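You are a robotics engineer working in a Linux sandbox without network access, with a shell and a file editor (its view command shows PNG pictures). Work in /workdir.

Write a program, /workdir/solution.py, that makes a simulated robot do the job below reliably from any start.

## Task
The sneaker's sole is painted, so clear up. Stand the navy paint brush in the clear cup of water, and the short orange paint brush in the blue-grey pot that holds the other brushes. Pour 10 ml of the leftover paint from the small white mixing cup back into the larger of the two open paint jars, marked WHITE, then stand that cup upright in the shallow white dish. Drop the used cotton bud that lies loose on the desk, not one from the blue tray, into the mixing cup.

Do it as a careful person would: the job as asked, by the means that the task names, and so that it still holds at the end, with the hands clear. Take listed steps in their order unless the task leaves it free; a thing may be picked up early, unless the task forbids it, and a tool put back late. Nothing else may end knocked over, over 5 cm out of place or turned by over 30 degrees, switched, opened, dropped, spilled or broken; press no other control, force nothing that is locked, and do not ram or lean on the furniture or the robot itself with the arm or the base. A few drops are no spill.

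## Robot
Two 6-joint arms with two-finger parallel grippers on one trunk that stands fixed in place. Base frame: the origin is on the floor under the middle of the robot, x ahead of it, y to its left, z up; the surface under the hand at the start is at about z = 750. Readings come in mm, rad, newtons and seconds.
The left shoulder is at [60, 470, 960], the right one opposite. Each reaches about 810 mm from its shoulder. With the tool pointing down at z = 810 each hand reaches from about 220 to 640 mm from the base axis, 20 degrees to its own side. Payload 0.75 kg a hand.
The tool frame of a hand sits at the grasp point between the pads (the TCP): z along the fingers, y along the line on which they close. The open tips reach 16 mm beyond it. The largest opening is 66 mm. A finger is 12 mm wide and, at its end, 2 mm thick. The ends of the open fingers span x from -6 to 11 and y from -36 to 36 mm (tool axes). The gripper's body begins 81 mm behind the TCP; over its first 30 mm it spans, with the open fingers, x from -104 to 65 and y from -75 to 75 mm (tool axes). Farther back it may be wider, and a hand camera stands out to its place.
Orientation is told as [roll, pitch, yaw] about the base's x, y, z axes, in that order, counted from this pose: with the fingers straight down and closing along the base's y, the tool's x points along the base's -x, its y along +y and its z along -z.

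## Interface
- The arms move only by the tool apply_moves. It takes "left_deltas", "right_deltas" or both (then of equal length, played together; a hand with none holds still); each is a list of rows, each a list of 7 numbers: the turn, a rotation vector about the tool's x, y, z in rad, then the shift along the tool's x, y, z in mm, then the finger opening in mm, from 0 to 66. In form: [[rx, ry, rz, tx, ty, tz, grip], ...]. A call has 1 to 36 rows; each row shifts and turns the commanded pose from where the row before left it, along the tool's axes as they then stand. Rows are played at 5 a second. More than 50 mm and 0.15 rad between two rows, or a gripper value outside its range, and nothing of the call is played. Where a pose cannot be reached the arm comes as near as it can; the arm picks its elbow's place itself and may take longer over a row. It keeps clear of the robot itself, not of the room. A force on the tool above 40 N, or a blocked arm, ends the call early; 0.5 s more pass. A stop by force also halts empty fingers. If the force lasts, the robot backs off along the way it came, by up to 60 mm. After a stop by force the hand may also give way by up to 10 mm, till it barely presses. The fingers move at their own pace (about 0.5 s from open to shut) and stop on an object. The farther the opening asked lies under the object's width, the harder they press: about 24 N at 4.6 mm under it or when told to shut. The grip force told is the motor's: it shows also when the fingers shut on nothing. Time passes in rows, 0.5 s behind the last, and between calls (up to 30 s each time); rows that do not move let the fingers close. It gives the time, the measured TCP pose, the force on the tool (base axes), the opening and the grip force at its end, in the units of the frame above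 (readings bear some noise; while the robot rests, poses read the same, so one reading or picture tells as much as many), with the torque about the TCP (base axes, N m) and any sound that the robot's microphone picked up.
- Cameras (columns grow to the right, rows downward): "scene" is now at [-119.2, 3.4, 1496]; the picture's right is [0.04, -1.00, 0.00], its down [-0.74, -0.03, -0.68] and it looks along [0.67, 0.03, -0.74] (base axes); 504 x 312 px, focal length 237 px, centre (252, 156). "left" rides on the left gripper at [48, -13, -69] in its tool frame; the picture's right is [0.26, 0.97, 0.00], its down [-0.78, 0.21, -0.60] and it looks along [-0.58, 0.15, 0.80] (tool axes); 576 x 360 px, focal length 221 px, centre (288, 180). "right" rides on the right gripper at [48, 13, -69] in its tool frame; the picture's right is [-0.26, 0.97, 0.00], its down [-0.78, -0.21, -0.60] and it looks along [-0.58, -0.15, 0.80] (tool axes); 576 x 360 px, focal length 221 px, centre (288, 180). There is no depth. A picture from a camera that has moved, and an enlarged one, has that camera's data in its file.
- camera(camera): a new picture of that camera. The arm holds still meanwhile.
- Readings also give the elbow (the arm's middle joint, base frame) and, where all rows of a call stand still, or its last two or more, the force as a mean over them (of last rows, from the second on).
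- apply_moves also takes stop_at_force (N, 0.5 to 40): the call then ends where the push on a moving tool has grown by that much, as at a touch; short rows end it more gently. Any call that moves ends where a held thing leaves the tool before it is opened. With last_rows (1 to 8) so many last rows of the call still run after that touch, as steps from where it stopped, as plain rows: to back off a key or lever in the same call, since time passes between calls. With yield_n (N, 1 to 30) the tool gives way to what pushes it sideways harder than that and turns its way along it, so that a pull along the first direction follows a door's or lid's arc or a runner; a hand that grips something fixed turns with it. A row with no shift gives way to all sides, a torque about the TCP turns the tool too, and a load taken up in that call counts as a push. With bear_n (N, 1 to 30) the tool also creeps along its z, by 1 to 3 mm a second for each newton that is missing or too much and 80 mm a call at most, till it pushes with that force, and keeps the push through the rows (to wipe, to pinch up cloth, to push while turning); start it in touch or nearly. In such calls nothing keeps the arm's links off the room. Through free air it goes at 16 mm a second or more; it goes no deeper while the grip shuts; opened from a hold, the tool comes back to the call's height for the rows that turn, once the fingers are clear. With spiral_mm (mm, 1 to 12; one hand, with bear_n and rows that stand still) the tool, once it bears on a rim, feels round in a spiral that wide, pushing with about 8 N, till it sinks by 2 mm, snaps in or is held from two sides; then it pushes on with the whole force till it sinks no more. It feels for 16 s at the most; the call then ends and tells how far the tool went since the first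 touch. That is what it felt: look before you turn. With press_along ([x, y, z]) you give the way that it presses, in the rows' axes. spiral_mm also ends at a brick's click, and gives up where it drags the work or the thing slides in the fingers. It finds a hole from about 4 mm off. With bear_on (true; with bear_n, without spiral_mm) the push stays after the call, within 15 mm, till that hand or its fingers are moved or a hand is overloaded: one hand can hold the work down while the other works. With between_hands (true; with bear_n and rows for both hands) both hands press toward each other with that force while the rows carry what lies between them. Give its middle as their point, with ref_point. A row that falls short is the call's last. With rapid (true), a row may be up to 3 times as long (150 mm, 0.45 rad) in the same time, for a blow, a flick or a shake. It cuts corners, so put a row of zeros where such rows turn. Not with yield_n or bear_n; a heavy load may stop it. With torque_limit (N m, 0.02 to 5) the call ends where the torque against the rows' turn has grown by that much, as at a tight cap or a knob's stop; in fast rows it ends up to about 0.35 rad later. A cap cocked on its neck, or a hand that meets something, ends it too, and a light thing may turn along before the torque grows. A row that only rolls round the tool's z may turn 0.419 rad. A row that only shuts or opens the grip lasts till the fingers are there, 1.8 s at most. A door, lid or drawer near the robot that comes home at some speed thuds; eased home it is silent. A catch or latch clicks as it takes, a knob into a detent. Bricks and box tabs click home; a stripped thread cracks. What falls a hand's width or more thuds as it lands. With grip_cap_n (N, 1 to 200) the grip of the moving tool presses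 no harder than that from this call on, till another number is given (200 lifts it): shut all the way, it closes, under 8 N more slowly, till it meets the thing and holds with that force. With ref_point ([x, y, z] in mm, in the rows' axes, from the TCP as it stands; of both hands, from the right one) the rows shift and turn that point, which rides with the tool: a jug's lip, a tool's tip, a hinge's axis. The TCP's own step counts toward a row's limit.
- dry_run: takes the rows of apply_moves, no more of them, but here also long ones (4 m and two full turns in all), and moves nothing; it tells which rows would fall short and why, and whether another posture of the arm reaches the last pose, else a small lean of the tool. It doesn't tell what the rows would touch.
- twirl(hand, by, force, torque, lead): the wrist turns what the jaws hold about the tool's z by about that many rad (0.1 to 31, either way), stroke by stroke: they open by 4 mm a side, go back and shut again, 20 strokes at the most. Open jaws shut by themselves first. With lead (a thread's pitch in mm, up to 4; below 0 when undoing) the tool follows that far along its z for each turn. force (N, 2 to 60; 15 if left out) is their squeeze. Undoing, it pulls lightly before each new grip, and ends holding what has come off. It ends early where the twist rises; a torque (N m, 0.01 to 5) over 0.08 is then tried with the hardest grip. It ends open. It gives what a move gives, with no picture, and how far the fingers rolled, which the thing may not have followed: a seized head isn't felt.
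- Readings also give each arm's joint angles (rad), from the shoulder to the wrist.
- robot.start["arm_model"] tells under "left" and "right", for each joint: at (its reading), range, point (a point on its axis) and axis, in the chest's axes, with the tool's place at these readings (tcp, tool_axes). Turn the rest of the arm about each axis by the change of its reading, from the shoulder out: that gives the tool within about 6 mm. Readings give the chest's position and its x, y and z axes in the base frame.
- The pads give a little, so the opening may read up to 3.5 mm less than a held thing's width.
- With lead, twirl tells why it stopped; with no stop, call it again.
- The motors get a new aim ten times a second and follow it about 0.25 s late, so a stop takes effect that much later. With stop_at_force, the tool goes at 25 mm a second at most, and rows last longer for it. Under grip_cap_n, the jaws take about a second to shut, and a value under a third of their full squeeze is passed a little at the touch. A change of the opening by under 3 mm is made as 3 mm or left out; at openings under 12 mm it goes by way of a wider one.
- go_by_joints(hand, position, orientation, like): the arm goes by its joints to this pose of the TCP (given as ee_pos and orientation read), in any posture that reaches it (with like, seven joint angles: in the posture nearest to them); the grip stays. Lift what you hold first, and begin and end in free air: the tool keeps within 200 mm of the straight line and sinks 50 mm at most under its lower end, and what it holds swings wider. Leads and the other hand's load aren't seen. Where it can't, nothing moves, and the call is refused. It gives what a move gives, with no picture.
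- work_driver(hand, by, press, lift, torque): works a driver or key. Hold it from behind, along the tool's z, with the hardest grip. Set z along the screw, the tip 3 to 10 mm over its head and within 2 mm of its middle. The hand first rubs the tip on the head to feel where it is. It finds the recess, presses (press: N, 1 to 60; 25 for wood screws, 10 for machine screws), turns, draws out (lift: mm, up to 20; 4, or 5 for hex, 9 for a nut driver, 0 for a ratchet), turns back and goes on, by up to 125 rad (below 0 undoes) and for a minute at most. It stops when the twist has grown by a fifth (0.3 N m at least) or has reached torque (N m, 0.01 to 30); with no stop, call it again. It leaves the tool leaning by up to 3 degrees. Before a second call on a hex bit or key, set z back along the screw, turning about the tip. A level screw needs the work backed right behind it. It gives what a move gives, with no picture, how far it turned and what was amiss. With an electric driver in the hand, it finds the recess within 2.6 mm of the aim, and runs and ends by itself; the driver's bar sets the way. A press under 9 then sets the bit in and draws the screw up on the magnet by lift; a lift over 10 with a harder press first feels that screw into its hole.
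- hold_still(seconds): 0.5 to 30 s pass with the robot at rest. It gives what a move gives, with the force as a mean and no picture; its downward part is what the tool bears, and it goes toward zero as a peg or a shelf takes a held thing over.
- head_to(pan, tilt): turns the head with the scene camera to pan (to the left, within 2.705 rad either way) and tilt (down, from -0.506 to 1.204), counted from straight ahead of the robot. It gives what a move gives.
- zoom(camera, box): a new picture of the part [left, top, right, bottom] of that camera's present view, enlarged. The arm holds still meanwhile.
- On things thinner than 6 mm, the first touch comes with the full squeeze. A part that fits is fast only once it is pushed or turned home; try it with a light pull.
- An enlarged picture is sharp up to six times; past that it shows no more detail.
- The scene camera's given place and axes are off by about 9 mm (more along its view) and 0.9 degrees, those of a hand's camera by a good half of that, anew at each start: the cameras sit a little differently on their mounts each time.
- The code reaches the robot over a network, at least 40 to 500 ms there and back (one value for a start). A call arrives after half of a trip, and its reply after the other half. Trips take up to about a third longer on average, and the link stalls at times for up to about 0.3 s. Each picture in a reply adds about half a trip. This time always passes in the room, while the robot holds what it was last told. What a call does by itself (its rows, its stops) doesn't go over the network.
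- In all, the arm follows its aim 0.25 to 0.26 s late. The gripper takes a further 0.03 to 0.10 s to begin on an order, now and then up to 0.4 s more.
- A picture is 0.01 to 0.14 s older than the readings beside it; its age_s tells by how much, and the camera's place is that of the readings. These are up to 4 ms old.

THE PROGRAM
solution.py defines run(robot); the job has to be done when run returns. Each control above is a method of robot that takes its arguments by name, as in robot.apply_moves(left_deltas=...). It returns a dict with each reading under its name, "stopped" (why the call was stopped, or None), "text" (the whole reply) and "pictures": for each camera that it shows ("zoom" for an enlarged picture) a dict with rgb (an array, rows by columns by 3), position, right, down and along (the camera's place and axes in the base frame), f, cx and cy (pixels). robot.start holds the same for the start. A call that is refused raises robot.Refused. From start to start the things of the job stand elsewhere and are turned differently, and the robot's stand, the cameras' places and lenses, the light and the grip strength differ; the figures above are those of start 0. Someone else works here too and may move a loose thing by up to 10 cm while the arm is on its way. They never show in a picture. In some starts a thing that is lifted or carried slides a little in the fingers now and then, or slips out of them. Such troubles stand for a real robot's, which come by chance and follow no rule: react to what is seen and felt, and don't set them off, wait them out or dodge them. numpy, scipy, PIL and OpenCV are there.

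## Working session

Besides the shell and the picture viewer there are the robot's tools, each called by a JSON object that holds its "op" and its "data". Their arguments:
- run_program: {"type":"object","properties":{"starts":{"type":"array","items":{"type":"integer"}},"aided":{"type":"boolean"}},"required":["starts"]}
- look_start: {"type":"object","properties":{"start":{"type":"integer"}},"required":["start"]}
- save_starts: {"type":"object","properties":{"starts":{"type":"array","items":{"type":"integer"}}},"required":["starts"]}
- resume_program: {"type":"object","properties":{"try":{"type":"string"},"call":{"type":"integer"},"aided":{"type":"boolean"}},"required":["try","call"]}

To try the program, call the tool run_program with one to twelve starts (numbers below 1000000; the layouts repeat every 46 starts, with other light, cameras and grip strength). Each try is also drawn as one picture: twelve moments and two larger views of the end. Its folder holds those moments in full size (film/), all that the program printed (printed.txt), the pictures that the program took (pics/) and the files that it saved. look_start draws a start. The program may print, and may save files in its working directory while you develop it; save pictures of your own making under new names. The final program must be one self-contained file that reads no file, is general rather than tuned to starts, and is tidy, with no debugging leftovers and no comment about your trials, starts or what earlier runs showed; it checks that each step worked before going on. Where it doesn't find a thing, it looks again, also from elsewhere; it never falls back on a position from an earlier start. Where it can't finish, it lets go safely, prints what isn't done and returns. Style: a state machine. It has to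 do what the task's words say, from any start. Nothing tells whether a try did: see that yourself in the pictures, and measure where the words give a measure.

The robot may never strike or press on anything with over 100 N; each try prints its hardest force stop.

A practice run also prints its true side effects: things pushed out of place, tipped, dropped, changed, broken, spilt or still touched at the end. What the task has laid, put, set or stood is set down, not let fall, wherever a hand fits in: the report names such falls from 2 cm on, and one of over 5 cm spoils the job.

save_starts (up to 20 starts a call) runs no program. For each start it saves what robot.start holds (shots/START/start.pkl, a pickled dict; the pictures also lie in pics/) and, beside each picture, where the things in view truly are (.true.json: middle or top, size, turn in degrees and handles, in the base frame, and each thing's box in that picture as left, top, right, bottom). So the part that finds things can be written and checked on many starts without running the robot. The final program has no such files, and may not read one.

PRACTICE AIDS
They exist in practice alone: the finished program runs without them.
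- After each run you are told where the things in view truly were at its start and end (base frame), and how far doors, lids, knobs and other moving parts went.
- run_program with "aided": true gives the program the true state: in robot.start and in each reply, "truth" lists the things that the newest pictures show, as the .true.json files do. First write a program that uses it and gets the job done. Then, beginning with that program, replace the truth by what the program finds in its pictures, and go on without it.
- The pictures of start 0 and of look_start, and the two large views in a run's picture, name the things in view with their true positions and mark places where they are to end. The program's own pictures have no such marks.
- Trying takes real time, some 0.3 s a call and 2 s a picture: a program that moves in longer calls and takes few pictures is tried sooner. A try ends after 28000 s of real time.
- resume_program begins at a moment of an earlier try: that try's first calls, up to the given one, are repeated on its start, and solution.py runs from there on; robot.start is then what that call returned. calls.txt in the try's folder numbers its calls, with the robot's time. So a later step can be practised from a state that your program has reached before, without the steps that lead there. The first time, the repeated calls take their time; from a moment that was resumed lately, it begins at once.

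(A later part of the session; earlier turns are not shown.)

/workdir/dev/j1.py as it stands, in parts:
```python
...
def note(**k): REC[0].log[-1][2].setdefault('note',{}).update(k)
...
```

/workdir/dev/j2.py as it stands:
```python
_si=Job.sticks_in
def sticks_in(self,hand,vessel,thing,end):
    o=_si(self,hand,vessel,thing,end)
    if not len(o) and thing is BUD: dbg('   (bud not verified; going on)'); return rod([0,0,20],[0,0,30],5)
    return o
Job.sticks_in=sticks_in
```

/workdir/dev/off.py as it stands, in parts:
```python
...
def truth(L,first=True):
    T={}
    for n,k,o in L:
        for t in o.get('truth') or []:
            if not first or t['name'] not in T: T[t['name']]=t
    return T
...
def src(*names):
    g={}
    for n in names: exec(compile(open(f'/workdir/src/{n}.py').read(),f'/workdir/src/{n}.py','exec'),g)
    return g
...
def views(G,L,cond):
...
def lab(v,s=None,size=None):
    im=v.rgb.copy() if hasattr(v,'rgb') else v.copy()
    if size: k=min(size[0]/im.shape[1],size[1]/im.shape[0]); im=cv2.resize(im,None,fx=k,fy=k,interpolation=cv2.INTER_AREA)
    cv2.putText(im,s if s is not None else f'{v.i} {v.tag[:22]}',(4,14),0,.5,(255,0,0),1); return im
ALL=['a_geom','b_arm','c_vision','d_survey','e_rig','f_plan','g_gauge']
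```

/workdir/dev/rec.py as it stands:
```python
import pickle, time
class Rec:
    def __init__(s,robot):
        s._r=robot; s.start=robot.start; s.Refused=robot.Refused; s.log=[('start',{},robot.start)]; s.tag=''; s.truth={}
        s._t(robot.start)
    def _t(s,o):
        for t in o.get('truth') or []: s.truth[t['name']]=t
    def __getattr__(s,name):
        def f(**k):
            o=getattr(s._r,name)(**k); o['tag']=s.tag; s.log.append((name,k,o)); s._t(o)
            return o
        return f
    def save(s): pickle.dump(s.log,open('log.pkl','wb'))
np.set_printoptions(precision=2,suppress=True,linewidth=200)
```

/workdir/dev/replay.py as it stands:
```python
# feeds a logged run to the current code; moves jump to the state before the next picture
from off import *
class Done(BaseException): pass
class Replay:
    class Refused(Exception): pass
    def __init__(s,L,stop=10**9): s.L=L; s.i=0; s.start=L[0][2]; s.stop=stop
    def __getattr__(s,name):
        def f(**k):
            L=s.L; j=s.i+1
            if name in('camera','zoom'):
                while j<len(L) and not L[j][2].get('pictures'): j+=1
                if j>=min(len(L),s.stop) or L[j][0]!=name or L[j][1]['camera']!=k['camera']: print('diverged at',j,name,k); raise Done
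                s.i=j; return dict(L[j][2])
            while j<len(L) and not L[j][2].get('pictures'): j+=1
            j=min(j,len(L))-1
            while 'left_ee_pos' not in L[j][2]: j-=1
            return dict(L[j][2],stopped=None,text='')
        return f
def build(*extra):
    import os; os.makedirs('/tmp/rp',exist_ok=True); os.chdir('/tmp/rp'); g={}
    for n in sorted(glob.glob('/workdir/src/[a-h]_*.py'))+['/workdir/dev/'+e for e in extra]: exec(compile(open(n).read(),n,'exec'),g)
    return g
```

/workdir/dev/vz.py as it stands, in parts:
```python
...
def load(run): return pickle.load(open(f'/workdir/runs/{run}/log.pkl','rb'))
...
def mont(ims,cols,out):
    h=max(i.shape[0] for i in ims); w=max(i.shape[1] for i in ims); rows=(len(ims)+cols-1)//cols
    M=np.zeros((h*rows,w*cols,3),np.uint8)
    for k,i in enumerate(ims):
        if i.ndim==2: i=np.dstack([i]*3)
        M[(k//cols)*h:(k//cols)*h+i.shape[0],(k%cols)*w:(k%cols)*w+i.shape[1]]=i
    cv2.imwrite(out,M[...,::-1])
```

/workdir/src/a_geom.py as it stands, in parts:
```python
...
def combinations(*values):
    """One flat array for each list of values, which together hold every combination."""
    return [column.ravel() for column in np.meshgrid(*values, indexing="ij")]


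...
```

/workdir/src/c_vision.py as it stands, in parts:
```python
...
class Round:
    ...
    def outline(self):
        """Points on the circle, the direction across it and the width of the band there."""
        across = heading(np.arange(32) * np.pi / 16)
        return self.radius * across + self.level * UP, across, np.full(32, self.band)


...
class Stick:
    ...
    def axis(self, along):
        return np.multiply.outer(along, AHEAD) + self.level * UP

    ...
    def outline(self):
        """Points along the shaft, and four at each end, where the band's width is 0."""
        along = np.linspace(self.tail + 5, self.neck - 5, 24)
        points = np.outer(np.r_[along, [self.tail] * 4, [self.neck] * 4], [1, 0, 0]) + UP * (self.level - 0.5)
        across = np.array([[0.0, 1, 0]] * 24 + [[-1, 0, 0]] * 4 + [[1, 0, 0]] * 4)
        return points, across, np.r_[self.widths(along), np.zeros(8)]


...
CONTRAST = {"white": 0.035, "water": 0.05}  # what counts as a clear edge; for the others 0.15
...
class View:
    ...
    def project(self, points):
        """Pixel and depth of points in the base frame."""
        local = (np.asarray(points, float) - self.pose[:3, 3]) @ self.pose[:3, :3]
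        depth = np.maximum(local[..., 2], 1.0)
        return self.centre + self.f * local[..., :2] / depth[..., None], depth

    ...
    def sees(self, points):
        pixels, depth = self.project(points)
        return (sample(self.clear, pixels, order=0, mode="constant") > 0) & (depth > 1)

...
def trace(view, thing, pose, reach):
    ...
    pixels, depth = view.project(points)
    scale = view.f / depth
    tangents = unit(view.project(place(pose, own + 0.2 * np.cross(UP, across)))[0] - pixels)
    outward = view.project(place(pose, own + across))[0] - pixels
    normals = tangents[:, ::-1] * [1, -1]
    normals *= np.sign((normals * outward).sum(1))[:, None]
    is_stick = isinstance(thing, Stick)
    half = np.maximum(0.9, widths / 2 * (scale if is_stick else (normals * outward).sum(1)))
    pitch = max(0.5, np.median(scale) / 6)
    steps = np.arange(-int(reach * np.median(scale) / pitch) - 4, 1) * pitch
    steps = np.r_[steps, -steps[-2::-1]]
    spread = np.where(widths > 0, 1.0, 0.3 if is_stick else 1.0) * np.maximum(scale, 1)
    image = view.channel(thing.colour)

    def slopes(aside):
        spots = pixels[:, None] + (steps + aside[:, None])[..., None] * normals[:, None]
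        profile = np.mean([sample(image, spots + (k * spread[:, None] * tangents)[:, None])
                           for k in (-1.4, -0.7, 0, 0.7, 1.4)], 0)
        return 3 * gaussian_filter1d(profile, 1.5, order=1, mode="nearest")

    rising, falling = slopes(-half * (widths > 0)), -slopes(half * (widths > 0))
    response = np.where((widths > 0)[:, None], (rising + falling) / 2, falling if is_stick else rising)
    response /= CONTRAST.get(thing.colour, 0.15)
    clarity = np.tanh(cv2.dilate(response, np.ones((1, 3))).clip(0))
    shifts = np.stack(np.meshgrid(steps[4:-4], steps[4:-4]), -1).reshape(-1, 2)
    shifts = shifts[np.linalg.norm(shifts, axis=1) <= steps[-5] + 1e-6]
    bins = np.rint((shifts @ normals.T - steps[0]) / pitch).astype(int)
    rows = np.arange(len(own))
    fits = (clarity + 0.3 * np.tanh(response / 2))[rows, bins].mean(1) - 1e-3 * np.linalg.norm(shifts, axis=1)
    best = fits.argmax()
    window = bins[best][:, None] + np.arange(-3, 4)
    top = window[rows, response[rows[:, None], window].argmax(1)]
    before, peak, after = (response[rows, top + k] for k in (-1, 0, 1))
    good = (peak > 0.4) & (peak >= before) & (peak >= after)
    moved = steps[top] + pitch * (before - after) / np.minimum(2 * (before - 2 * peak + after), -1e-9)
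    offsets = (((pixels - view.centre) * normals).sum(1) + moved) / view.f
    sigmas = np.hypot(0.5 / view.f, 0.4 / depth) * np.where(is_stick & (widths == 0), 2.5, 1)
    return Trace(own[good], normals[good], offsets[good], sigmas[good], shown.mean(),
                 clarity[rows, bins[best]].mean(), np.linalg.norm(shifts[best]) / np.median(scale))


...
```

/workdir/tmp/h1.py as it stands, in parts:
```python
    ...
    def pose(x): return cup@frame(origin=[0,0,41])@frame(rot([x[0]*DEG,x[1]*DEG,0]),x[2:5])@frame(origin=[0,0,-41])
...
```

```bash
cd /workdir && sed -n '/== gauge/,$p' runs/013_start0/dbg.txt | cut -c1-170
```

```text
== gauge:cup t=203 call 127
   look l 4mm  +2 [-1.4 -1.2]
   look l 0mm cup 0.68/1.0 +1 [0. 0.]
   !! Trouble('the mixing cup does not show where it was')
== recover:cup t=214 call 135
== look_over:cup t=214 call 135
   cup [-2 -5] jar [ 0 -6] dish [ 1 -8] water [-1 -4] pot [-1 -4]
== gauge:cup t=219 call 143
   look l 3mm  +2 [ 0.7 -0.5]
   look l 1mm  +2 [ 1. -1.]
   look l 4mm cup 0.55/1.0 +2 [0. 0.]
   !! Trouble('the mixing cup does not show where it was')
== recover:cup t=234 call 155
== look_over:cup t=234 call 155
   cup [ 4 -7] jar [ 3 -8] dish [ 6 -9] water [ 1 -6] pot [ 1 -6]
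== gauge:cup t=239 call 163
   look l 2mm *cup 0.94/1.0 +1 [-2.2  0.3]
   look l 1mm *cup 0.90/1.0 +0 [-0.7 -0.9]
   look l 0mm *cup 0.58/1.0 +0 [0. 0.]
   !! Trouble('the mixing cup does not show where it was')
== recover:cup t=256 call 175
== look_over:cup t=256 call 175
   cup [ 2 -8] jar [ 3 -8] dish [  6 -10] water [ 1 -7] pot [ 1 -6]
== gauge:cup t=261 call 183
   look l 2mm *cup 0.96/1.0 +1 [0.7 0.7]
   look l 1mm *cup 0.91/1.0 +0 [-0.7 -1.1]
   look l 1mm *cup 0.62/1.0 +1 [0. 0.]
   !! Trouble('the mixing cup does not show where it was')
== recover:cup t=276 call 195
== look_over:cup t=276 call 195
   cup [ 2 -8] jar [ 3 -8] dish [  6 -10] water [ 1 -7] pot [ 1 -6]
== gauge:cup t=281 call 203
   look l 2mm *cup 0.97/1.0 +1 [0.7 1. ]
   look l 1mm *cup 0.90/1.0 +0 [-0.8 -1. ]
   look l 4mm *cup 0.90/1.0 +3 [1.5 1.9]
   level cup [ 0.6 21.1] [ 0.35 21.1 ] [ 0.53 21.6 ] [ 0.96 19.9 ]
   tilt 76.6
   grasp left  z [ 0.12  0.45 -0.88] y [-0.97  0.26  0.  ] 1
== pick:cup t=297 call 215
   look l 0mm jar 0.38/1.0 *cup 0.56/1.0 +0 [0. 0.]
   !! Trouble('the mixing cup does not show where it was')
== recover:cup t=303 call 218
== look_over:cup t=303 call 218
   cup [ 3 -6] jar [ 3 -7] dish [ 5 -9] water [ 1 -6] pot [ 1 -6]
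   grasp left  z [-0.33 -0.33 -0.88] y [ 0.71 -0.71  0.  ] 1
== pick:cup t=308 call 226
   look l 3mm *cup 0.96/1.0 +0 [-6.7  2.2]
   shut: width 49.6 force [-8.4  5.1  4.9] toe z 28.3
   hold1 0.59 [ 0.2  0.5 -0.5] [ 1.  -1.5  2.1] width 49.6 tilt 1.3
== pour:cup t=326 call 236
   hold1 0.70 [-0.2  0.5  0.5] [0. 0. 0.] width 49.6 tilt 0.6
   look l 1mm  +1 [-4.3  3.8]
   hold1 0.55 [-0.   0.1  0.5] [-0.1  0.  -0.3] width 49.6 tilt 35.1
   level jar [ 0.32 28.  ]
   hold1 0.58 [-0.  -0.2 -0. ] [ 0.   0.  -0.1] width 49.6 tilt 44.7
   hold1 0.60 [ 0.2 -0.2 -0.4] [0.1 0.  0. ] width 49.6 tilt 74.5
   hold1 0.62 [0.  0.  0.2] [0.  0.  0.1] width 49.6 tilt 76.7
   look l 1mm  +1 [-0.3  0.3]
   hold1 0.55 [0.  0.3 0.4] [-0.2 -0.   0. ] width 49.6 tilt 35.3
   level jar [ 0.39 37.5 ]
== stand_cup:cup t=370 call 259
   hold1 0.65 [ 0.2 -0.1 -0. ] [-0.1  0.2  0.7] width 49.6 tilt 0.6
   look l 0mm dish 0.52/1.0 +0 [0. 0.]
   !! Trouble('the white dish does not show where it was')
== recover:cup t=394 call 269
   hold1 0.67 [ 0.  -0.2 -0. ] [ 0.1 -0.  -0.1] width 49.6 tilt 0.8
== look_over:cup t=401 call 272
   jar [ 3 -7] dish [ 5 -8] water [ 1 -5] pot [ 1 -5]
== lay_down:cup t=406 call 279
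   look l 0mm  +0 
== look_over:cup t=430 call 290
   jar [ 3 -7] dish [ 5 -8] water [ 1 -5] pot [ 1 -5] cup [-1 -4]
== give_up:cup t=437 call 298
== look_over:bud t=437 call 298
   jar [ 3 -7] dish [ 5 -8] water [ 1 -5] pot [ 1 -5] cup [-1 -4]
== search:bud t=437 call 304 cup in the dish
   look l 1mm  +3 
   look l 2mm  +3 
   look r 1mm  +3 
   look r 0mm  +0 
   look r 0mm  +0 
   look r 0mm  +0 
   look r 2mm  +1 
   look r 1mm  +1 
   look r 2mm  +2 
   look r 1mm  +2 
   look r 1mm red 0.18/0.5 +2 
   look r 1mm dish 0.49/0.6 +4 
   look r 0mm  +2 
   look r 0mm  +5 
   look r 3mm  +6 
   look l 4mm  +2 
   look l 1mm  +6 
   look l 2mm  +2 
   look l 4mm  +1 
   look l 1mm  +2 
   look l 2mm  +3 
   look l 3mm  +1 
   look l 1mm  +1 
   look l 2mm  +4 
   !! Trouble('the cup in the dish is nowhere to be seen')
== recover:bud t=551 call 404
== look_over:bud t=551 call 404
   jar [ 1 -4] dish [ 1 -6] water [-1 -3] pot [-2 -1] cup [ 1 -2]
== search:bud t=554 call 412 cup in the dish
   look l 1mm  +3 
   look l 2mm  +3 
   look r 1mm  +3 
   look r 0mm  +0 
   look r 0mm  +0 
   look r 0mm  +0 
   look r 2mm  +1 
   look r 1mm  +1 
   look r 2mm jar 0.54/0.3 +2 
   look r 1mm  +2 
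   look r 0mm red 0.17/0.5 +2 
   look r 1mm dish 0.49/0.6 +3 
   look r 1mm  +2 
   look r 2mm  +4 
   look r 3mm  +6 
   look l 3mm  +2 
   look l 1mm  +6 
   look l 1mm  +3 
   look l 3mm  +1 
   look l 1mm  +2 
   look l 2mm  +4 
   look l 3mm  +1 
   look l 1mm  +2 
   look l 2mm  +1 
   !! Trouble('the cup in the dish is nowhere to be seen')
== recover:bud t=672 call 512
== look_over:bud t=672 call 512
   jar [ 0 -3] dish [ 1 -6] water [-2 -3] pot [-3 -1] cup [ 0 -2]
== give_up:bud t=675 call 520
== look_over t=675 call 520
   jar [ 0 -3] dish [ 1 -6] water [-2 -3] pot [-3 -1] cup [ 0 -2]
```

```bash
cd /workdir && cat > tmp/v1.py <<'E'
from off import *
G=src(*ALL); L=load('013_start0')
V=views(G,L,lambda t,n,k:k['camera']!='scene' and ('gauge' in t or 'pick:cup' in t or 'stand_cup' in t) and 'look' in t)
print([(v.i,v.zoom) for v in V])
ims=[]
for v in V:
    if v.i in (133,134,153,154,173,174,213,214,217,267,268):
        im=v.rgb.copy()
        for nm,th in (('mixing cup',G['CUP']),('white paint jar',G['JAR']),('white dish',G['DISH'])):
            if nm in v.note['marks']:
                uv,z=v.project(G['place'](G['lying_at'](v.note['marks'][nm]),th.outline()[0]))
                for u in uv: 
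                    if abs(u).max()<3000: cv2.circle(im,tuple(np.round((u-.5)*16).astype(int)),16,(255,0,0),-1,cv2.LINE_AA,4)
        ims.append(lab(im,str(v.i)))
mont(ims,3,'tmp/m.png')
E
grep -n "def mont" -A8 dev/vz.py; grep -n "def load" -A4 dev/vz.py; ./py tmp/v1.py
```

```text
30:def mont(ims,cols,out):
31-    h=max(i.shape[0] for i in ims); w=max(i.shape[1] for i in ims); rows=(len(ims)+cols-1)//cols
32-    M=np.zeros((h*rows,w*cols,3),np.uint8)
33-    for k,i in enumerate(ims):
34-        if i.ndim==2: i=np.dstack([i]*3)
35-        M[(k//cols)*h:(k//cols)*h+i.shape[0],(k%cols)*w:(k%cols)*w+i.shape[1]]=i
36-    cv2.imwrite(out,M[...,::-1])
2:def load(run): return pickle.load(open(f'/workdir/runs/{run}/log.pkl','rb'))
3-def pics(log):
4-    out=[]; last=None
5-    for i,(n,k,o) in enumerate(log):
6-        if 'left_ee_pos' in o: last=o
[(129, False), (130, True), (133, False), (134, True), (145, False), (146, True), (149, False), (150, True), (153, False), (154, True), (165, False), (166, True), (169, False), (170, True), (173, False), (174, True), (185, False), (186, True), (189, False), (190, True), (193, False), (194, True), (205, False), (206, True), (209, False), (210, True), (213, False), (214, True), (217, False), (228, False), (267, False), (268, True)]
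```

View /workdir/tmp/m.png

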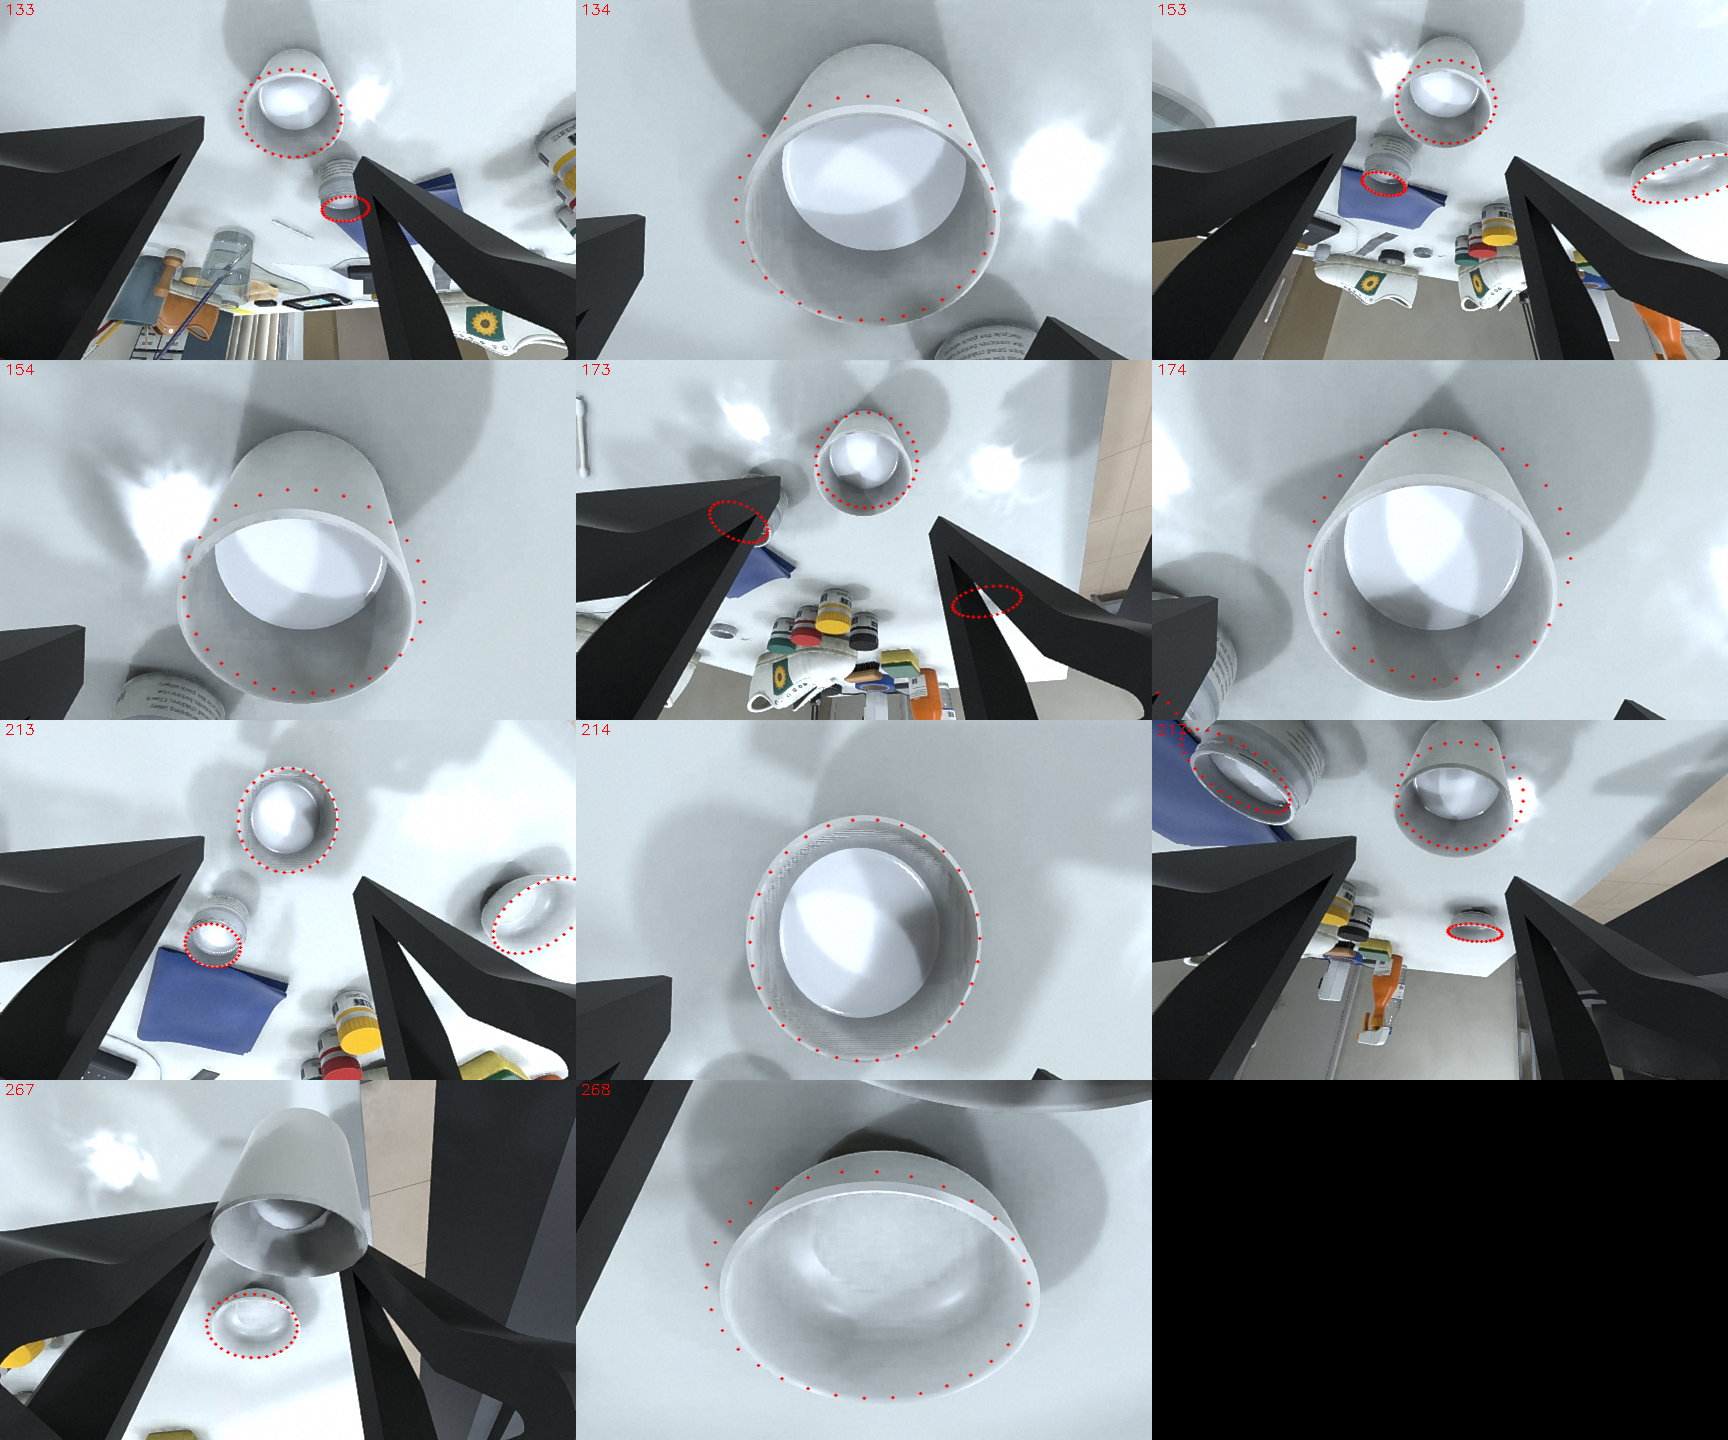

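```bash
cd /workdir && cat tmp/r1.py; cat > tmp/v2.py <<'E'
from off import *
G=src(*ALL); L=load('013_start1')
for i in range(211,223):
    n,k,o=L[i]
    print(i,n,o['tag'],{a:(len(b) if isinstance(b,list) and len(b)>4 else b) for a,b in k.items()},o.get('right_ee_pos'),o.get('right_contact_force'),o.get('right_grip_width'),o.get('stopped'))
    for t in o.get('truth') or []:
        if t['name']=='cotton bud': print('    ',t)
print(L[220][2]['text'][:900])
V=views(G,L,lambda t,n,k:k['camera']!='scene')
ims=[lab(v) for v in V if 211<v.i<216]
for v in V:
    if v.i>229 and 'cotton bud' in v.truth and v.zoom and len(ims)<6: ims.append(lab(v)); print(v.i,v.truth['cotton bud'])
mont(ims,3,'tmp/m.png')
E
./py tmp/v2.py; cat runs/013_start1/printed.txt | tail; ls runs/013_start1/film
```

```text
from replay import *
G=build('rec.py','j1.py','j2.py'); L=load('010_start0'); R=Replay(L,199)
S=G['Survey']; ab=S.absorb; DEG=G['DEG']
def absorb(self,shot,views,*a,**k):
    p0=self.camera(shot)[0]; o=ab(self,shot,views,*a,**k); p1=self.camera(shot)[0]
    if shot.hand!='head': print(R.i,shot.hand,'moved %.1f mm %.2f deg'%(G['gap'](p0,p1)[0],G['gap'](p0,p1)[1]/DEG),(self.x[self.joints[shot.hand]]/DEG).round(1),(self.x[self.latest[shot.hand]]/DEG).round(1),' '.join('%s%.0f'%(t.name[:4],np.degrees(np.arcsin(G['unit'](p1[:3,3]-self.spot(t,getattr(t,'level',0)))[2]))) for t,s in o.items() if s.clear))
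    return o
S.absorb=absorb
try: G['run'](R)
except Done: pass
211 apply_moves pick:bud {'right_deltas': 20} [537.9, -92.3, 812.3] [-14.7, -8.4, 4.7] 66.0 None
     {'name': 'cotton bud', 'centre': [556.0, -80.0, 752.0], 'size': [72.0, 5.0, 5.0], 'yaw': 34.0, 'tilt': 0, 'foot_top_z': [750.0, 755.0]}
212 apply_moves pick:bud {'right_deltas': [[-0.007565349399036726, 0.005548175485395632, 0.014453907740312745, 6.64588496926865, 4.044848768989823, 3.8484899003066175, 66.0]]} [537.6, -92.4, 809.5] [2.3, 2.0, 5.5] 66.0 None
     {'name': 'cotton bud', 'centre': [556.0, -80.0, 752.0], 'size': [72.0, 5.0, 5.0], 'yaw': 34.0, 'tilt': 0, 'foot_top_z': [750.0, 755.0]}
213 apply_moves pick:bud {'right_deltas': [[-0.006523274663727503, 0.004180896010116485, 0.007812230287142149, 3.3219021381933658, 2.916104475169959, 1.2131939458744228, 66.0]]} [533.9, -93.3, 805.2] [3.6, 0.5, 4.2] 66.0 None
     {'name': 'cotton bud', 'centre': [556.0, -80.0, 752.0], 'size': [72.0, 5.0, 5.0], 'yaw': 34.0, 'tilt': 0, 'foot_top_z': [750.0, 755.0]}
214 hold_still pick:bud/look/picture {'seconds': 0.5} [533.5, -93.3, 804.6] [2.5, 1.0, 3.6] 66.0 None
     {'name': 'cotton bud', 'centre': [556.0, -80.0, 752.0], 'size': [72.0, 5.0, 5.0], 'yaw': 34.0, 'tilt': 0, 'foot_top_z': [750.0, 755.0]}
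215 camera pick:bud/look/picture {'camera': 'right'} None None None None
     {'name': 'cotton bud', 'centre': [556.0, -80.0, 752.0], 'size': [72.0, 5.0, 5.0], 'yaw': 34.0, 'tilt': 0, 'foot_top_z': [750.0, 755.0]}
216 apply_moves pick:bud/set_grip {'right_deltas': [[-2.093360889973367e-18, -3.4655493790198814e-17, 6.2030352857585365e-18, 5.684341886080802e-14, 1.1368683772161603e-13, 0.0, 24.0], [-2.093360889973367e-18, -3.4655493790198814e-17, 6.2030352857585365e-18, 5.684341886080802e-14, 1.1368683772161603e-13, 0.0, 24.0], [-2.093360889973367e-18, -3.4655493790198814e-17, 6.2030352857585365e-18, 5.684341886080802e-14, 1.1368683772161603e-13, 0.0, 24.0]]} [533.1, -94.3, 803.1] [-8.3, -4.8, 3.9] 24.2 None
     {'name': 'cotton bud', 'centre': [556.0, -80.0, 752.0], 'size': [72.0, 5.0, 5.0], 'yaw': 34.0, 'tilt': 0, 'foot_top_z': [750.0, 755.0]}
217 apply_moves pick:bud {'right_deltas': [[0.0077581260586313166, -0.006890902841541513, -0.006843424308002669, -2.3346871000080114, -5.202100800114863, 2.5914474330393205, 24.0], [-0.023596302334261986, -0.0032608069648685225, -0.006368381596595244, 1.6793116530053567, 2.2653935129566207, 7.394657980268562, 24.0], [-0.0017930005834704125, -0.0020293038699483357, -0.0017572716873407073, 2.6771078461422917, -3.0348217736119523, 6.653788567333663, 24.0], [-0.0039550518019288855, 0.013435785186587348, -0.01795664827679459, 3.494039984607923, -0.17105262481834416, 4.027313214231754, 24.0]]} [539.4, -86.1, 783.1] [-16.4, -9.9, 5.7] 24.2 None
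     {'name': 'cotton bud', 'centre': [556.0, -80.0, 752.0], 'size': [72.0, 5.0, 5.0], 'yaw': 34.0, 'tilt': 0, 'foot_top_z': [750.0, 755.0]}
218 apply_moves pick:bud {'right_deltas': 5} [541.8, -84.6, 765.1] [0.7, -0.5, 4.6] 24.2 None
     {'name': 'cotton bud', 'centre': [556.0, -80.0, 752.0], 'size': [72.0, 5.0, 5.0], 'yaw': 34.0, 'tilt': 0, 'foot_top_z': [750.0, 755.0]}
219 apply_moves pick:bud/press_and_shut {'right_deltas': 28, 'bear_n': 3, 'press_along': [0.6801740199841061, 0.052734059313406745, 0.7311514354270195], 'grip_cap_n': 200} [543.8, -82.8, 764.9] [9.1, 3.7, -0.4] 14.2 stopped in row 23 (right hand): the force on the tool passed its limit at 40 N (the readings are from after the stop); the commanded pose is now the measured one
     {'name': 'cotton bud', 'centre': [553.0, -79.0, 752.0], 'size': [72.0, 5.0, 5.0], 'yaw': 47.0, 'tilt': 48, 'foot_top_z': [749.0, 756.0]}
220 apply_moves recover:bud {'right_deltas': 9} [541.9, -86.7, 819.1] [12.6, 7.3, -7.9] 0.0 None
     {'name': 'cotton bud', 'centre': [545.0, -74.0, 752.0], 'size': [72.0, 5.0, 5.0], 'yaw': 58.0, 'tilt': 90, 'foot_top_z': [750.0, 755.0]}
221 apply_moves look_over:bud {'right_deltas': 20} [295.8, -468.2, 1057.1] [12.1, 1.2, 3.9] 0.0 None
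     {'name': 'cotton bud', 'centre': [545.0, -74.0, 752.0], 'size': [72.0, 5.0, 5.0], 'yaw': 58.0, 'tilt': 90, 'foot_top_z': [750.0, 755.0]}
222 go_by_joints look_over:bud {'hand': 'right', 'position': [300.0, -470.0, 1050.0], 'orientation': [0.0, -2.220446049250313e-16, 0.0], 'like': 7} [298.2, -470.1, 1049.4] [-3.5, -1.8, 3.0] 0.0 None
     {'name': 'cotton bud', 'centre': [545.0, -74.0, 752.0], 'size': [72.0, 5.0, 5.0], 'yaw': 58.0, 'tilt': 90, 'foot_top_z': [750.0, 755.0]}
clock: 365.8
left_ee_pos: [299.3, 469.9, 1048.7]
left_orientation: [-0.003, 0.005, 0.003]
left_contact_force: [-2.4, 0.1, -2.5]
left_torque: [0.0, -0.19, -0.04]
left_grip_width: 65.8
left_gripper_force: 0.0
left_joint angles: [-0.002, -0.391, 0.0, 2.002, 0.003, 1.538, 0.0]
left_elbow: [0.9, 470.0, 1260.0]
right_ee_pos: [541.9, -86.7, 819.1]
right_orientation: [-0.061, -0.742, 1.532]
right_contact_force: [12.6, 7.3, -7.9]
right_torque: [0.06, -0.26, -0.3]
right_grip_width: 0.0
right_gripper_force: 15.9
right_joint angles: [0.492, 0.853, 0.0, 1.227, 0.883, 0.792, -1.574]
right_elbow: [293.9, -345.0, 1112.1]
right joints allow a turn about the tool's z of: [4.538, -1.396]
chest position: [-0.0, 0.0, 960.2]
chest axes: [[1.0, 0.0, 0.0], [0.0, 1.0, 0.0], [0.0, 0.0, 1.0]]
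head pan, tilt: [-0.002, 0.951]
stops so far: 1, the hardest at 40 N
232 {'name': 'cotton bud', 'centre': [545.0, -74.0, 752.0], 'size': [72.0, 5.0, 5.0], 'yaw': 58.0, 'tilt': 90, 'foot_top_z': [750.0, 755.0]}
236 {'name': 'cotton bud', 'centre': [545.0, -74.0, 752.0], 'size': [72.0, 5.0, 5.0], 'yaw': 58.0, 'tilt': 90, 'foot_top_z': [750.0, 755.0]}
240 {'name': 'cotton bud', 'centre': [545.0, -74.0, 752.0], 'size': [72.0, 5.0, 5.0], 'yaw': 58.0, 'tilt': 90, 'foot_top_z': [750.0, 755.0]}
244 {'name': 'cotton bud', 'centre': [545.0, -74.0, 752.0], 'size': [72.0, 5.0, 5.0], 'yaw': 58.0, 'tilt': 90, 'foot_top_z': [750.0, 755.0]}
248 {'name': 'cotton bud', 'centre': [545.0, -74.0, 752.0], 'size': [72.0, 5.0, 5.0], 'yaw': 58.0, 'tilt': 90, 'foot_top_z': [750.0, 755.0]}
trouble: the orange brush does not show where it was
trouble: the right arm was stopped: stopped in row 23 (right hand): the force on the tool passed its limit at 40 N (the readings are from after the stop); the commanded pose is now the measured one
trouble: the cotton bud is nowhere to be seen
trouble: the cotton bud is nowhere to be seen
not done: drop the cotton bud into the mixing cup
00_0s.png
01_30s.png
02_62s.png
03_91s.png
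04_121s.png
05_152s.png
06_193s.png
07_241s.png
08_302s.png
09_404s.png
10_500s.png
11_600s.png
```

View /workdir/tmp/m.png

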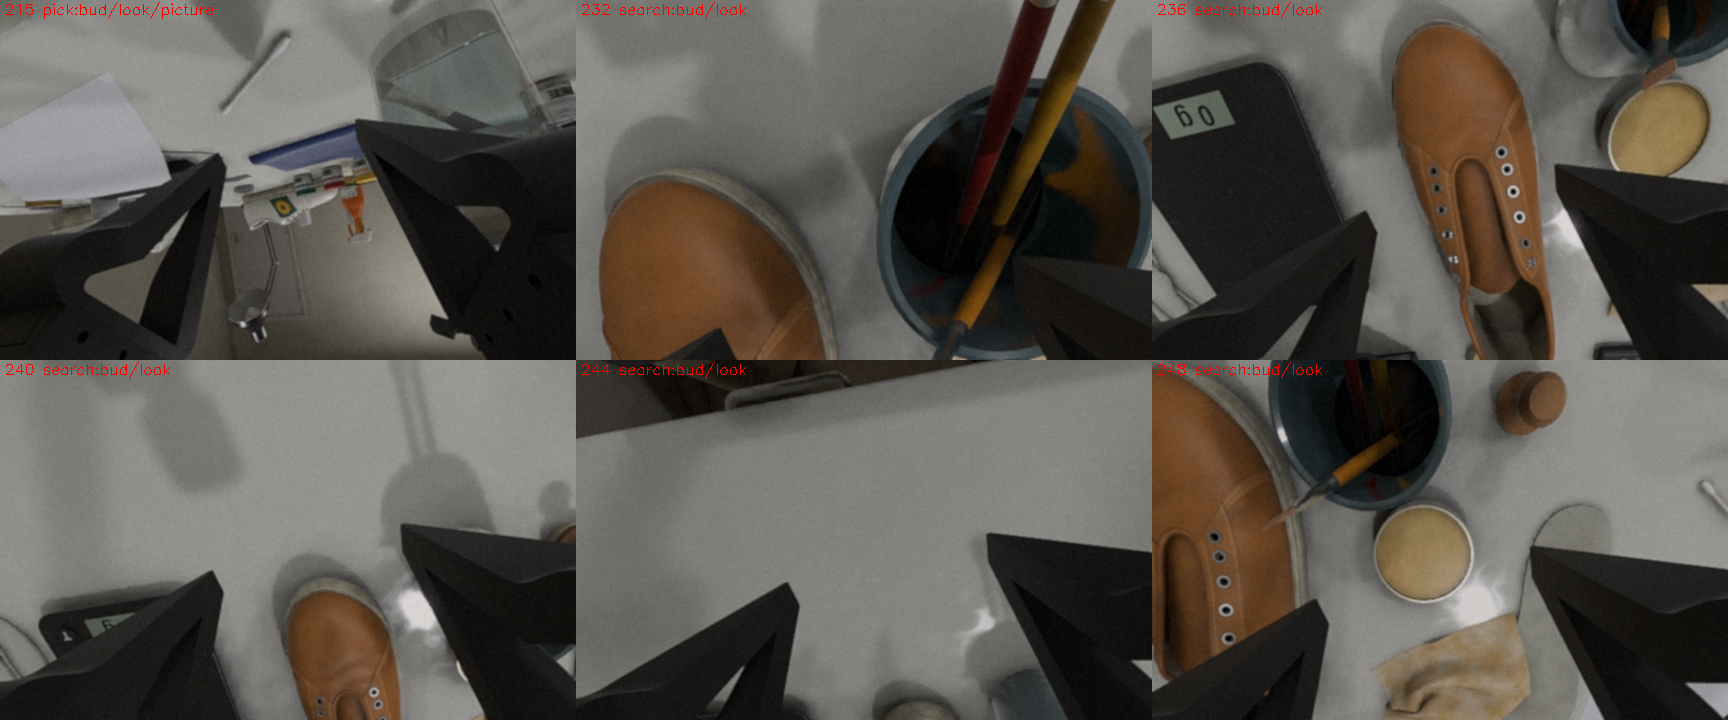

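```bash
cd /workdir && cat > tmp/v2.py <<'E'
from off import *
G=src(*ALL); L=load('013_start1')
V=views(G,L,lambda t,n,k:'search' in t or 'look_over:bud' in t)
ims=[]; st=np.array([545,-74,np.radians(58)])
for v in V:
    if v.i<222 or v.i>330: continue
    p=G['place'](G['lying_at'](st),G['BUD'].axis(np.array([-30,0,30.])))
    if (v.zoom) and v.sees(p).any():
        F=G['find_bud'](v,G['Area'](st[:2],(60,60)))
        s=G['trace'](v,G['BUD'],G['lying_at'](st),6.)
        print(v.i,v.cam,v.sees(p),F,s.quality,s.shown,s.shift,[G['trace'](v,G['BUD'],G['lying_at'](f[1]),3.).quality for f in F])
        im=v.rgb
        if v.cam=='scene':
            u=v.project(p[1])[0].astype(int); im=cv2.resize(im[max(u[1]-60,0):u[1]+60,u[0]-96:u[0]+96],None,fx=3,fy=3,interpolation=cv2.INTER_CUBIC)
        ims.append(lab(im,str(v.i)))
mont(ims[:6],3,'tmp/m.png')
E
./py tmp/v2.py
```

```text
228 scene [ True  True  True] [] 0.8697337 1.0 3.501645076831564 []
248 right [ True False False] [] 0.9719648 0.34375 2.8276771850404248 []
256 right [ True  True False] [] 0.49964568 0.59375 3.289642183544103 []
260 right [ True  True False] [] 0.96990067 0.6875 4.525561370193429 []
264 right [ True  True  True] [] 0.5046685 1.0 2.9665271189545037 []
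268 right [False False  True] [] 0.0 0.15625 0.0 []
272 right [ True  True  True] [(np.float32(0.7111542), array([542.87, -79.7 ,   1.05]))] 0.5784546 1.0 3.1856724627703272 [np.float32(0.6409886)]
276 right [ True  True  True] [] 0.73809797 0.875 2.6611145947940873 []
280 right [ True  True False] [] 0.56050813 0.78125 3.7640183243063334 []
290 left [ True  True  True] [] 0.857132 1.0 3.328755799219274 []
294 left [ True  True  True] [] 0.5711862 1.0 3.972905339143316 []
326 scene [ True  True  True] [] 0.8489742 1.0 2.2141100678168337 []
```

View /workdir/tmp/m.png

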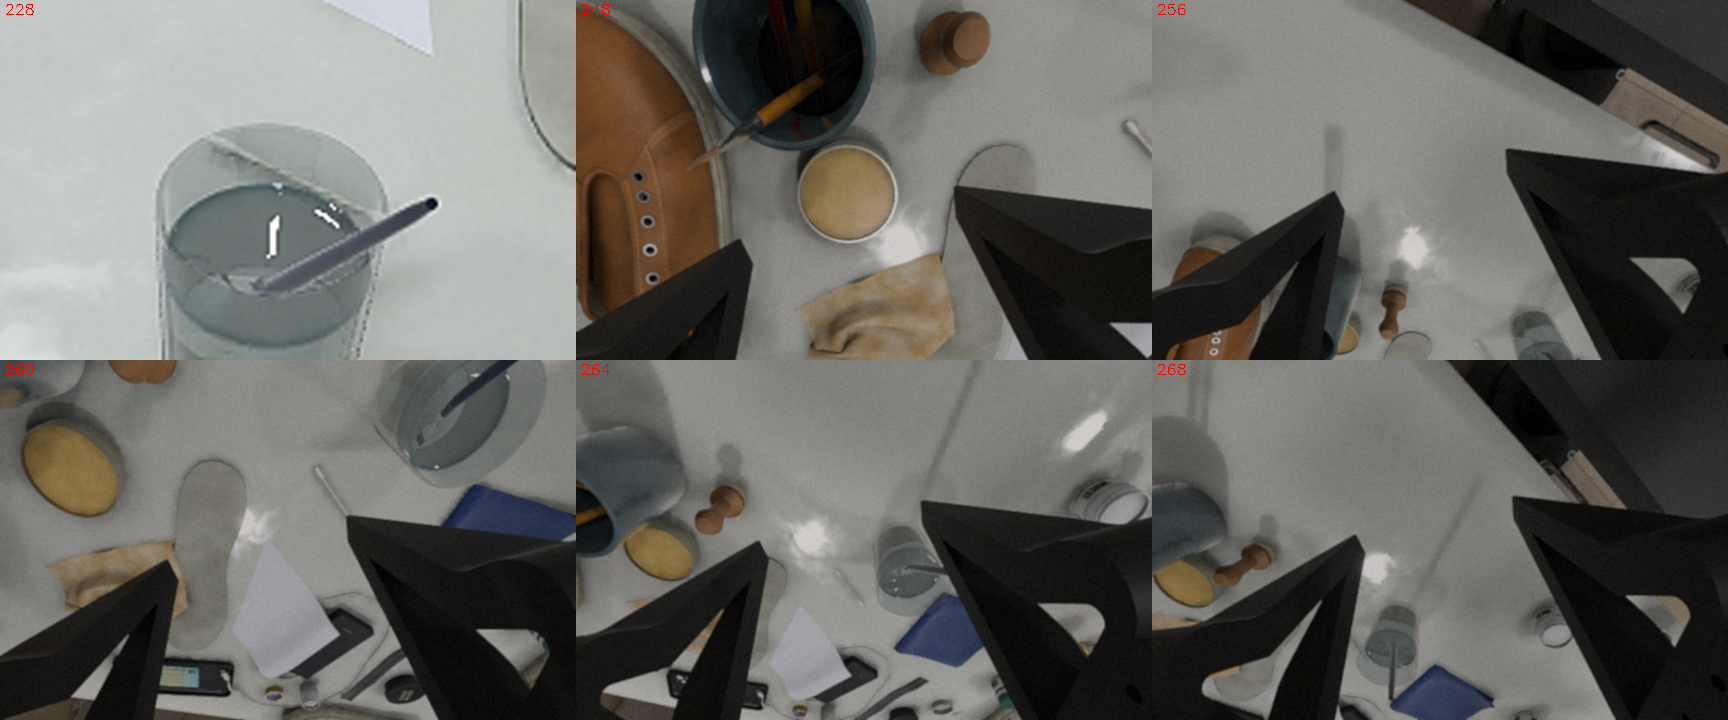

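```bash
cd /workdir && python - <<'E'
import re
p='src/c_vision.py'; s=open(p).read()
old=s[s.index("    pitch = max(0.5, np.median(scale) / 6)"):s.index("    spread = np.where(widths > 0")]
new='''    pitch = max(0.5, np.median(scale) * np.clip(reach / 25, 1 / 6, 1 / 3))
    farthest = int(reach * np.median(scale) / pitch)
    steps = np.arange(-farthest - farthest // 3 - 5, farthest + farthest // 3 + 6) * pitch
'''
s=s.replace(old,new)
old=s[s.index("    response = np.where((widths > 0)[:, None]"):s.index("    window = bins[best]")]
new='''    band = rising + falling
    if not is_stick:   # a rim that is wide enough to show both edges may be darker than what lies beside it
        band = np.where(half[:, None] > 1.2, np.maximum(rising, -0.6 * rising) + np.maximum(falling, -0.6 * falling), band)
    response = np.where((widths > 0)[:, None], band / 2, falling if is_stick else rising) / CONTRAST.get(thing.colour, 0.15)
    clarity = np.tanh(cv2.dilate(response, np.ones((1, 3))).clip(0))
    bulge = own[:, 0] * (normals @ normals[0]) * (widths > 0) if is_stick else np.ones(len(own))
    whole, third = np.arange(-farthest, farthest + 1), np.arange(-(farthest // 3), farthest // 3 + 1)
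    shifts = np.column_stack(combinations(whole, whole, third))   # in the picture, and a turn or a change of size
    lengths = np.linalg.norm(shifts * [1, 1, 3], axis=1)
    shifts, lengths = shifts[lengths <= farthest], lengths[lengths <= farthest]
    bins = np.rint(shifts @ np.vstack([normals.T, bulge / (np.abs(bulge).max() + 1e-9)])).astype(int) + len(steps) // 2
    rows = np.arange(len(own))
    best = ((clarity + 0.3 * np.tanh(response / 2))[rows, bins].mean(1) - 1e-3 * lengths).argmax()
'''
s=s.replace(old,new)
s=s.replace("np.linalg.norm(shifts[best]) / np.median(scale))","lengths[best] * pitch / np.median(scale))")
open('tmp/c_new.py','w').write(s)
E
cat > tmp/tb.py <<'E'
# trace benchmark: true places against false ones, old against new
from off import *
import time
G0=src(*ALL); G1=src('a_geom','b_arm'); exec(open('/workdir/tmp/c_new.py').read(),G1)
rng=np.random.default_rng(0)
res={}
for run in ['013_start0','013_start1','013_start3','012_start2']:
    L=load(run)
    for v in views(G0,L,lambda t,n,k:'look' in t.split('/')[1:] or k['camera']=='scene'):
        if 'search' in v.tag and v.i%3: continue
        for key in ('CUP','JAR','DISH','CUP_IN_DISH','GLASS','POT','ORANGE','NAVY','BUD'):
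            th=G0[key]
            if th.name not in v.note['marks'] or key=='DISH' and 'cup in the dish' in v.note['marks']: continue
            st=v.note['marks'][th.name]; sight=v.pose[:3,3]-np.r_[st[:2],750+th.level]
            if np.linalg.norm(sight)>min(3*v.f,sight[2]/np.sin(.38)): continue
            for kind,d,reach in (('true',0,2.5),('off',rng.uniform(-1,1,3)*[6,6,.03*(key in('ORANGE','NAVY','BUD'))],14),('false',np.r_[G0['heading'](rng.uniform(0,7))[:2]*rng.uniform(35,100),0],5),('false14',np.r_[G0['heading'](rng.uniform(0,7))[:2]*rng.uniform(35,100),0],14)):
                if v.cam=='scene' and reach>10: continue
                o=[]
                for G in (G0,G1):
                    t0=time.time(); s=G['trace'](v,G[key],G['lying_at'](st+d),reach); o+=[s.quality,time.time()-t0]
                if s.shown>.45: res.setdefault((key,v.cam=='scene',kind),[]).append(o+[v.i,int(run[-1])])
for k,a in sorted(res.items()):
    a=np.array(a); pc=[0,5,20,50] if k[2] in('true','off') else [50,80,95,100]
    print(k,len(a),np.percentile(a[:,0],pc),np.percentile(a[:,2],pc),'%.0fms'%(1000*a[:,3].mean()), a[np.argmin(a[:,2]) if k[2] in('true','off') else np.argmax(a[:,2]),4:].astype(int))
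E
./py tmp/tb.py
```

```text
Traceback (most recent call last):
  File "/workdir/tmp/tb.py", line 8, in <module>
    L=load(run)
  File "/workdir/dev/vz.py", line 2, in load
    def load(run): return pickle.load(open(f'/workdir/runs/{run}/log.pkl','rb'))
                                      ~~~~^^^^^^^^^^^^^^^^^^^^^^^^^^^^^^^^^^^^^
FileNotFoundError: [Errno 2] No such file or directory: '/workdir/runs/012_start2/log.pkl'
```

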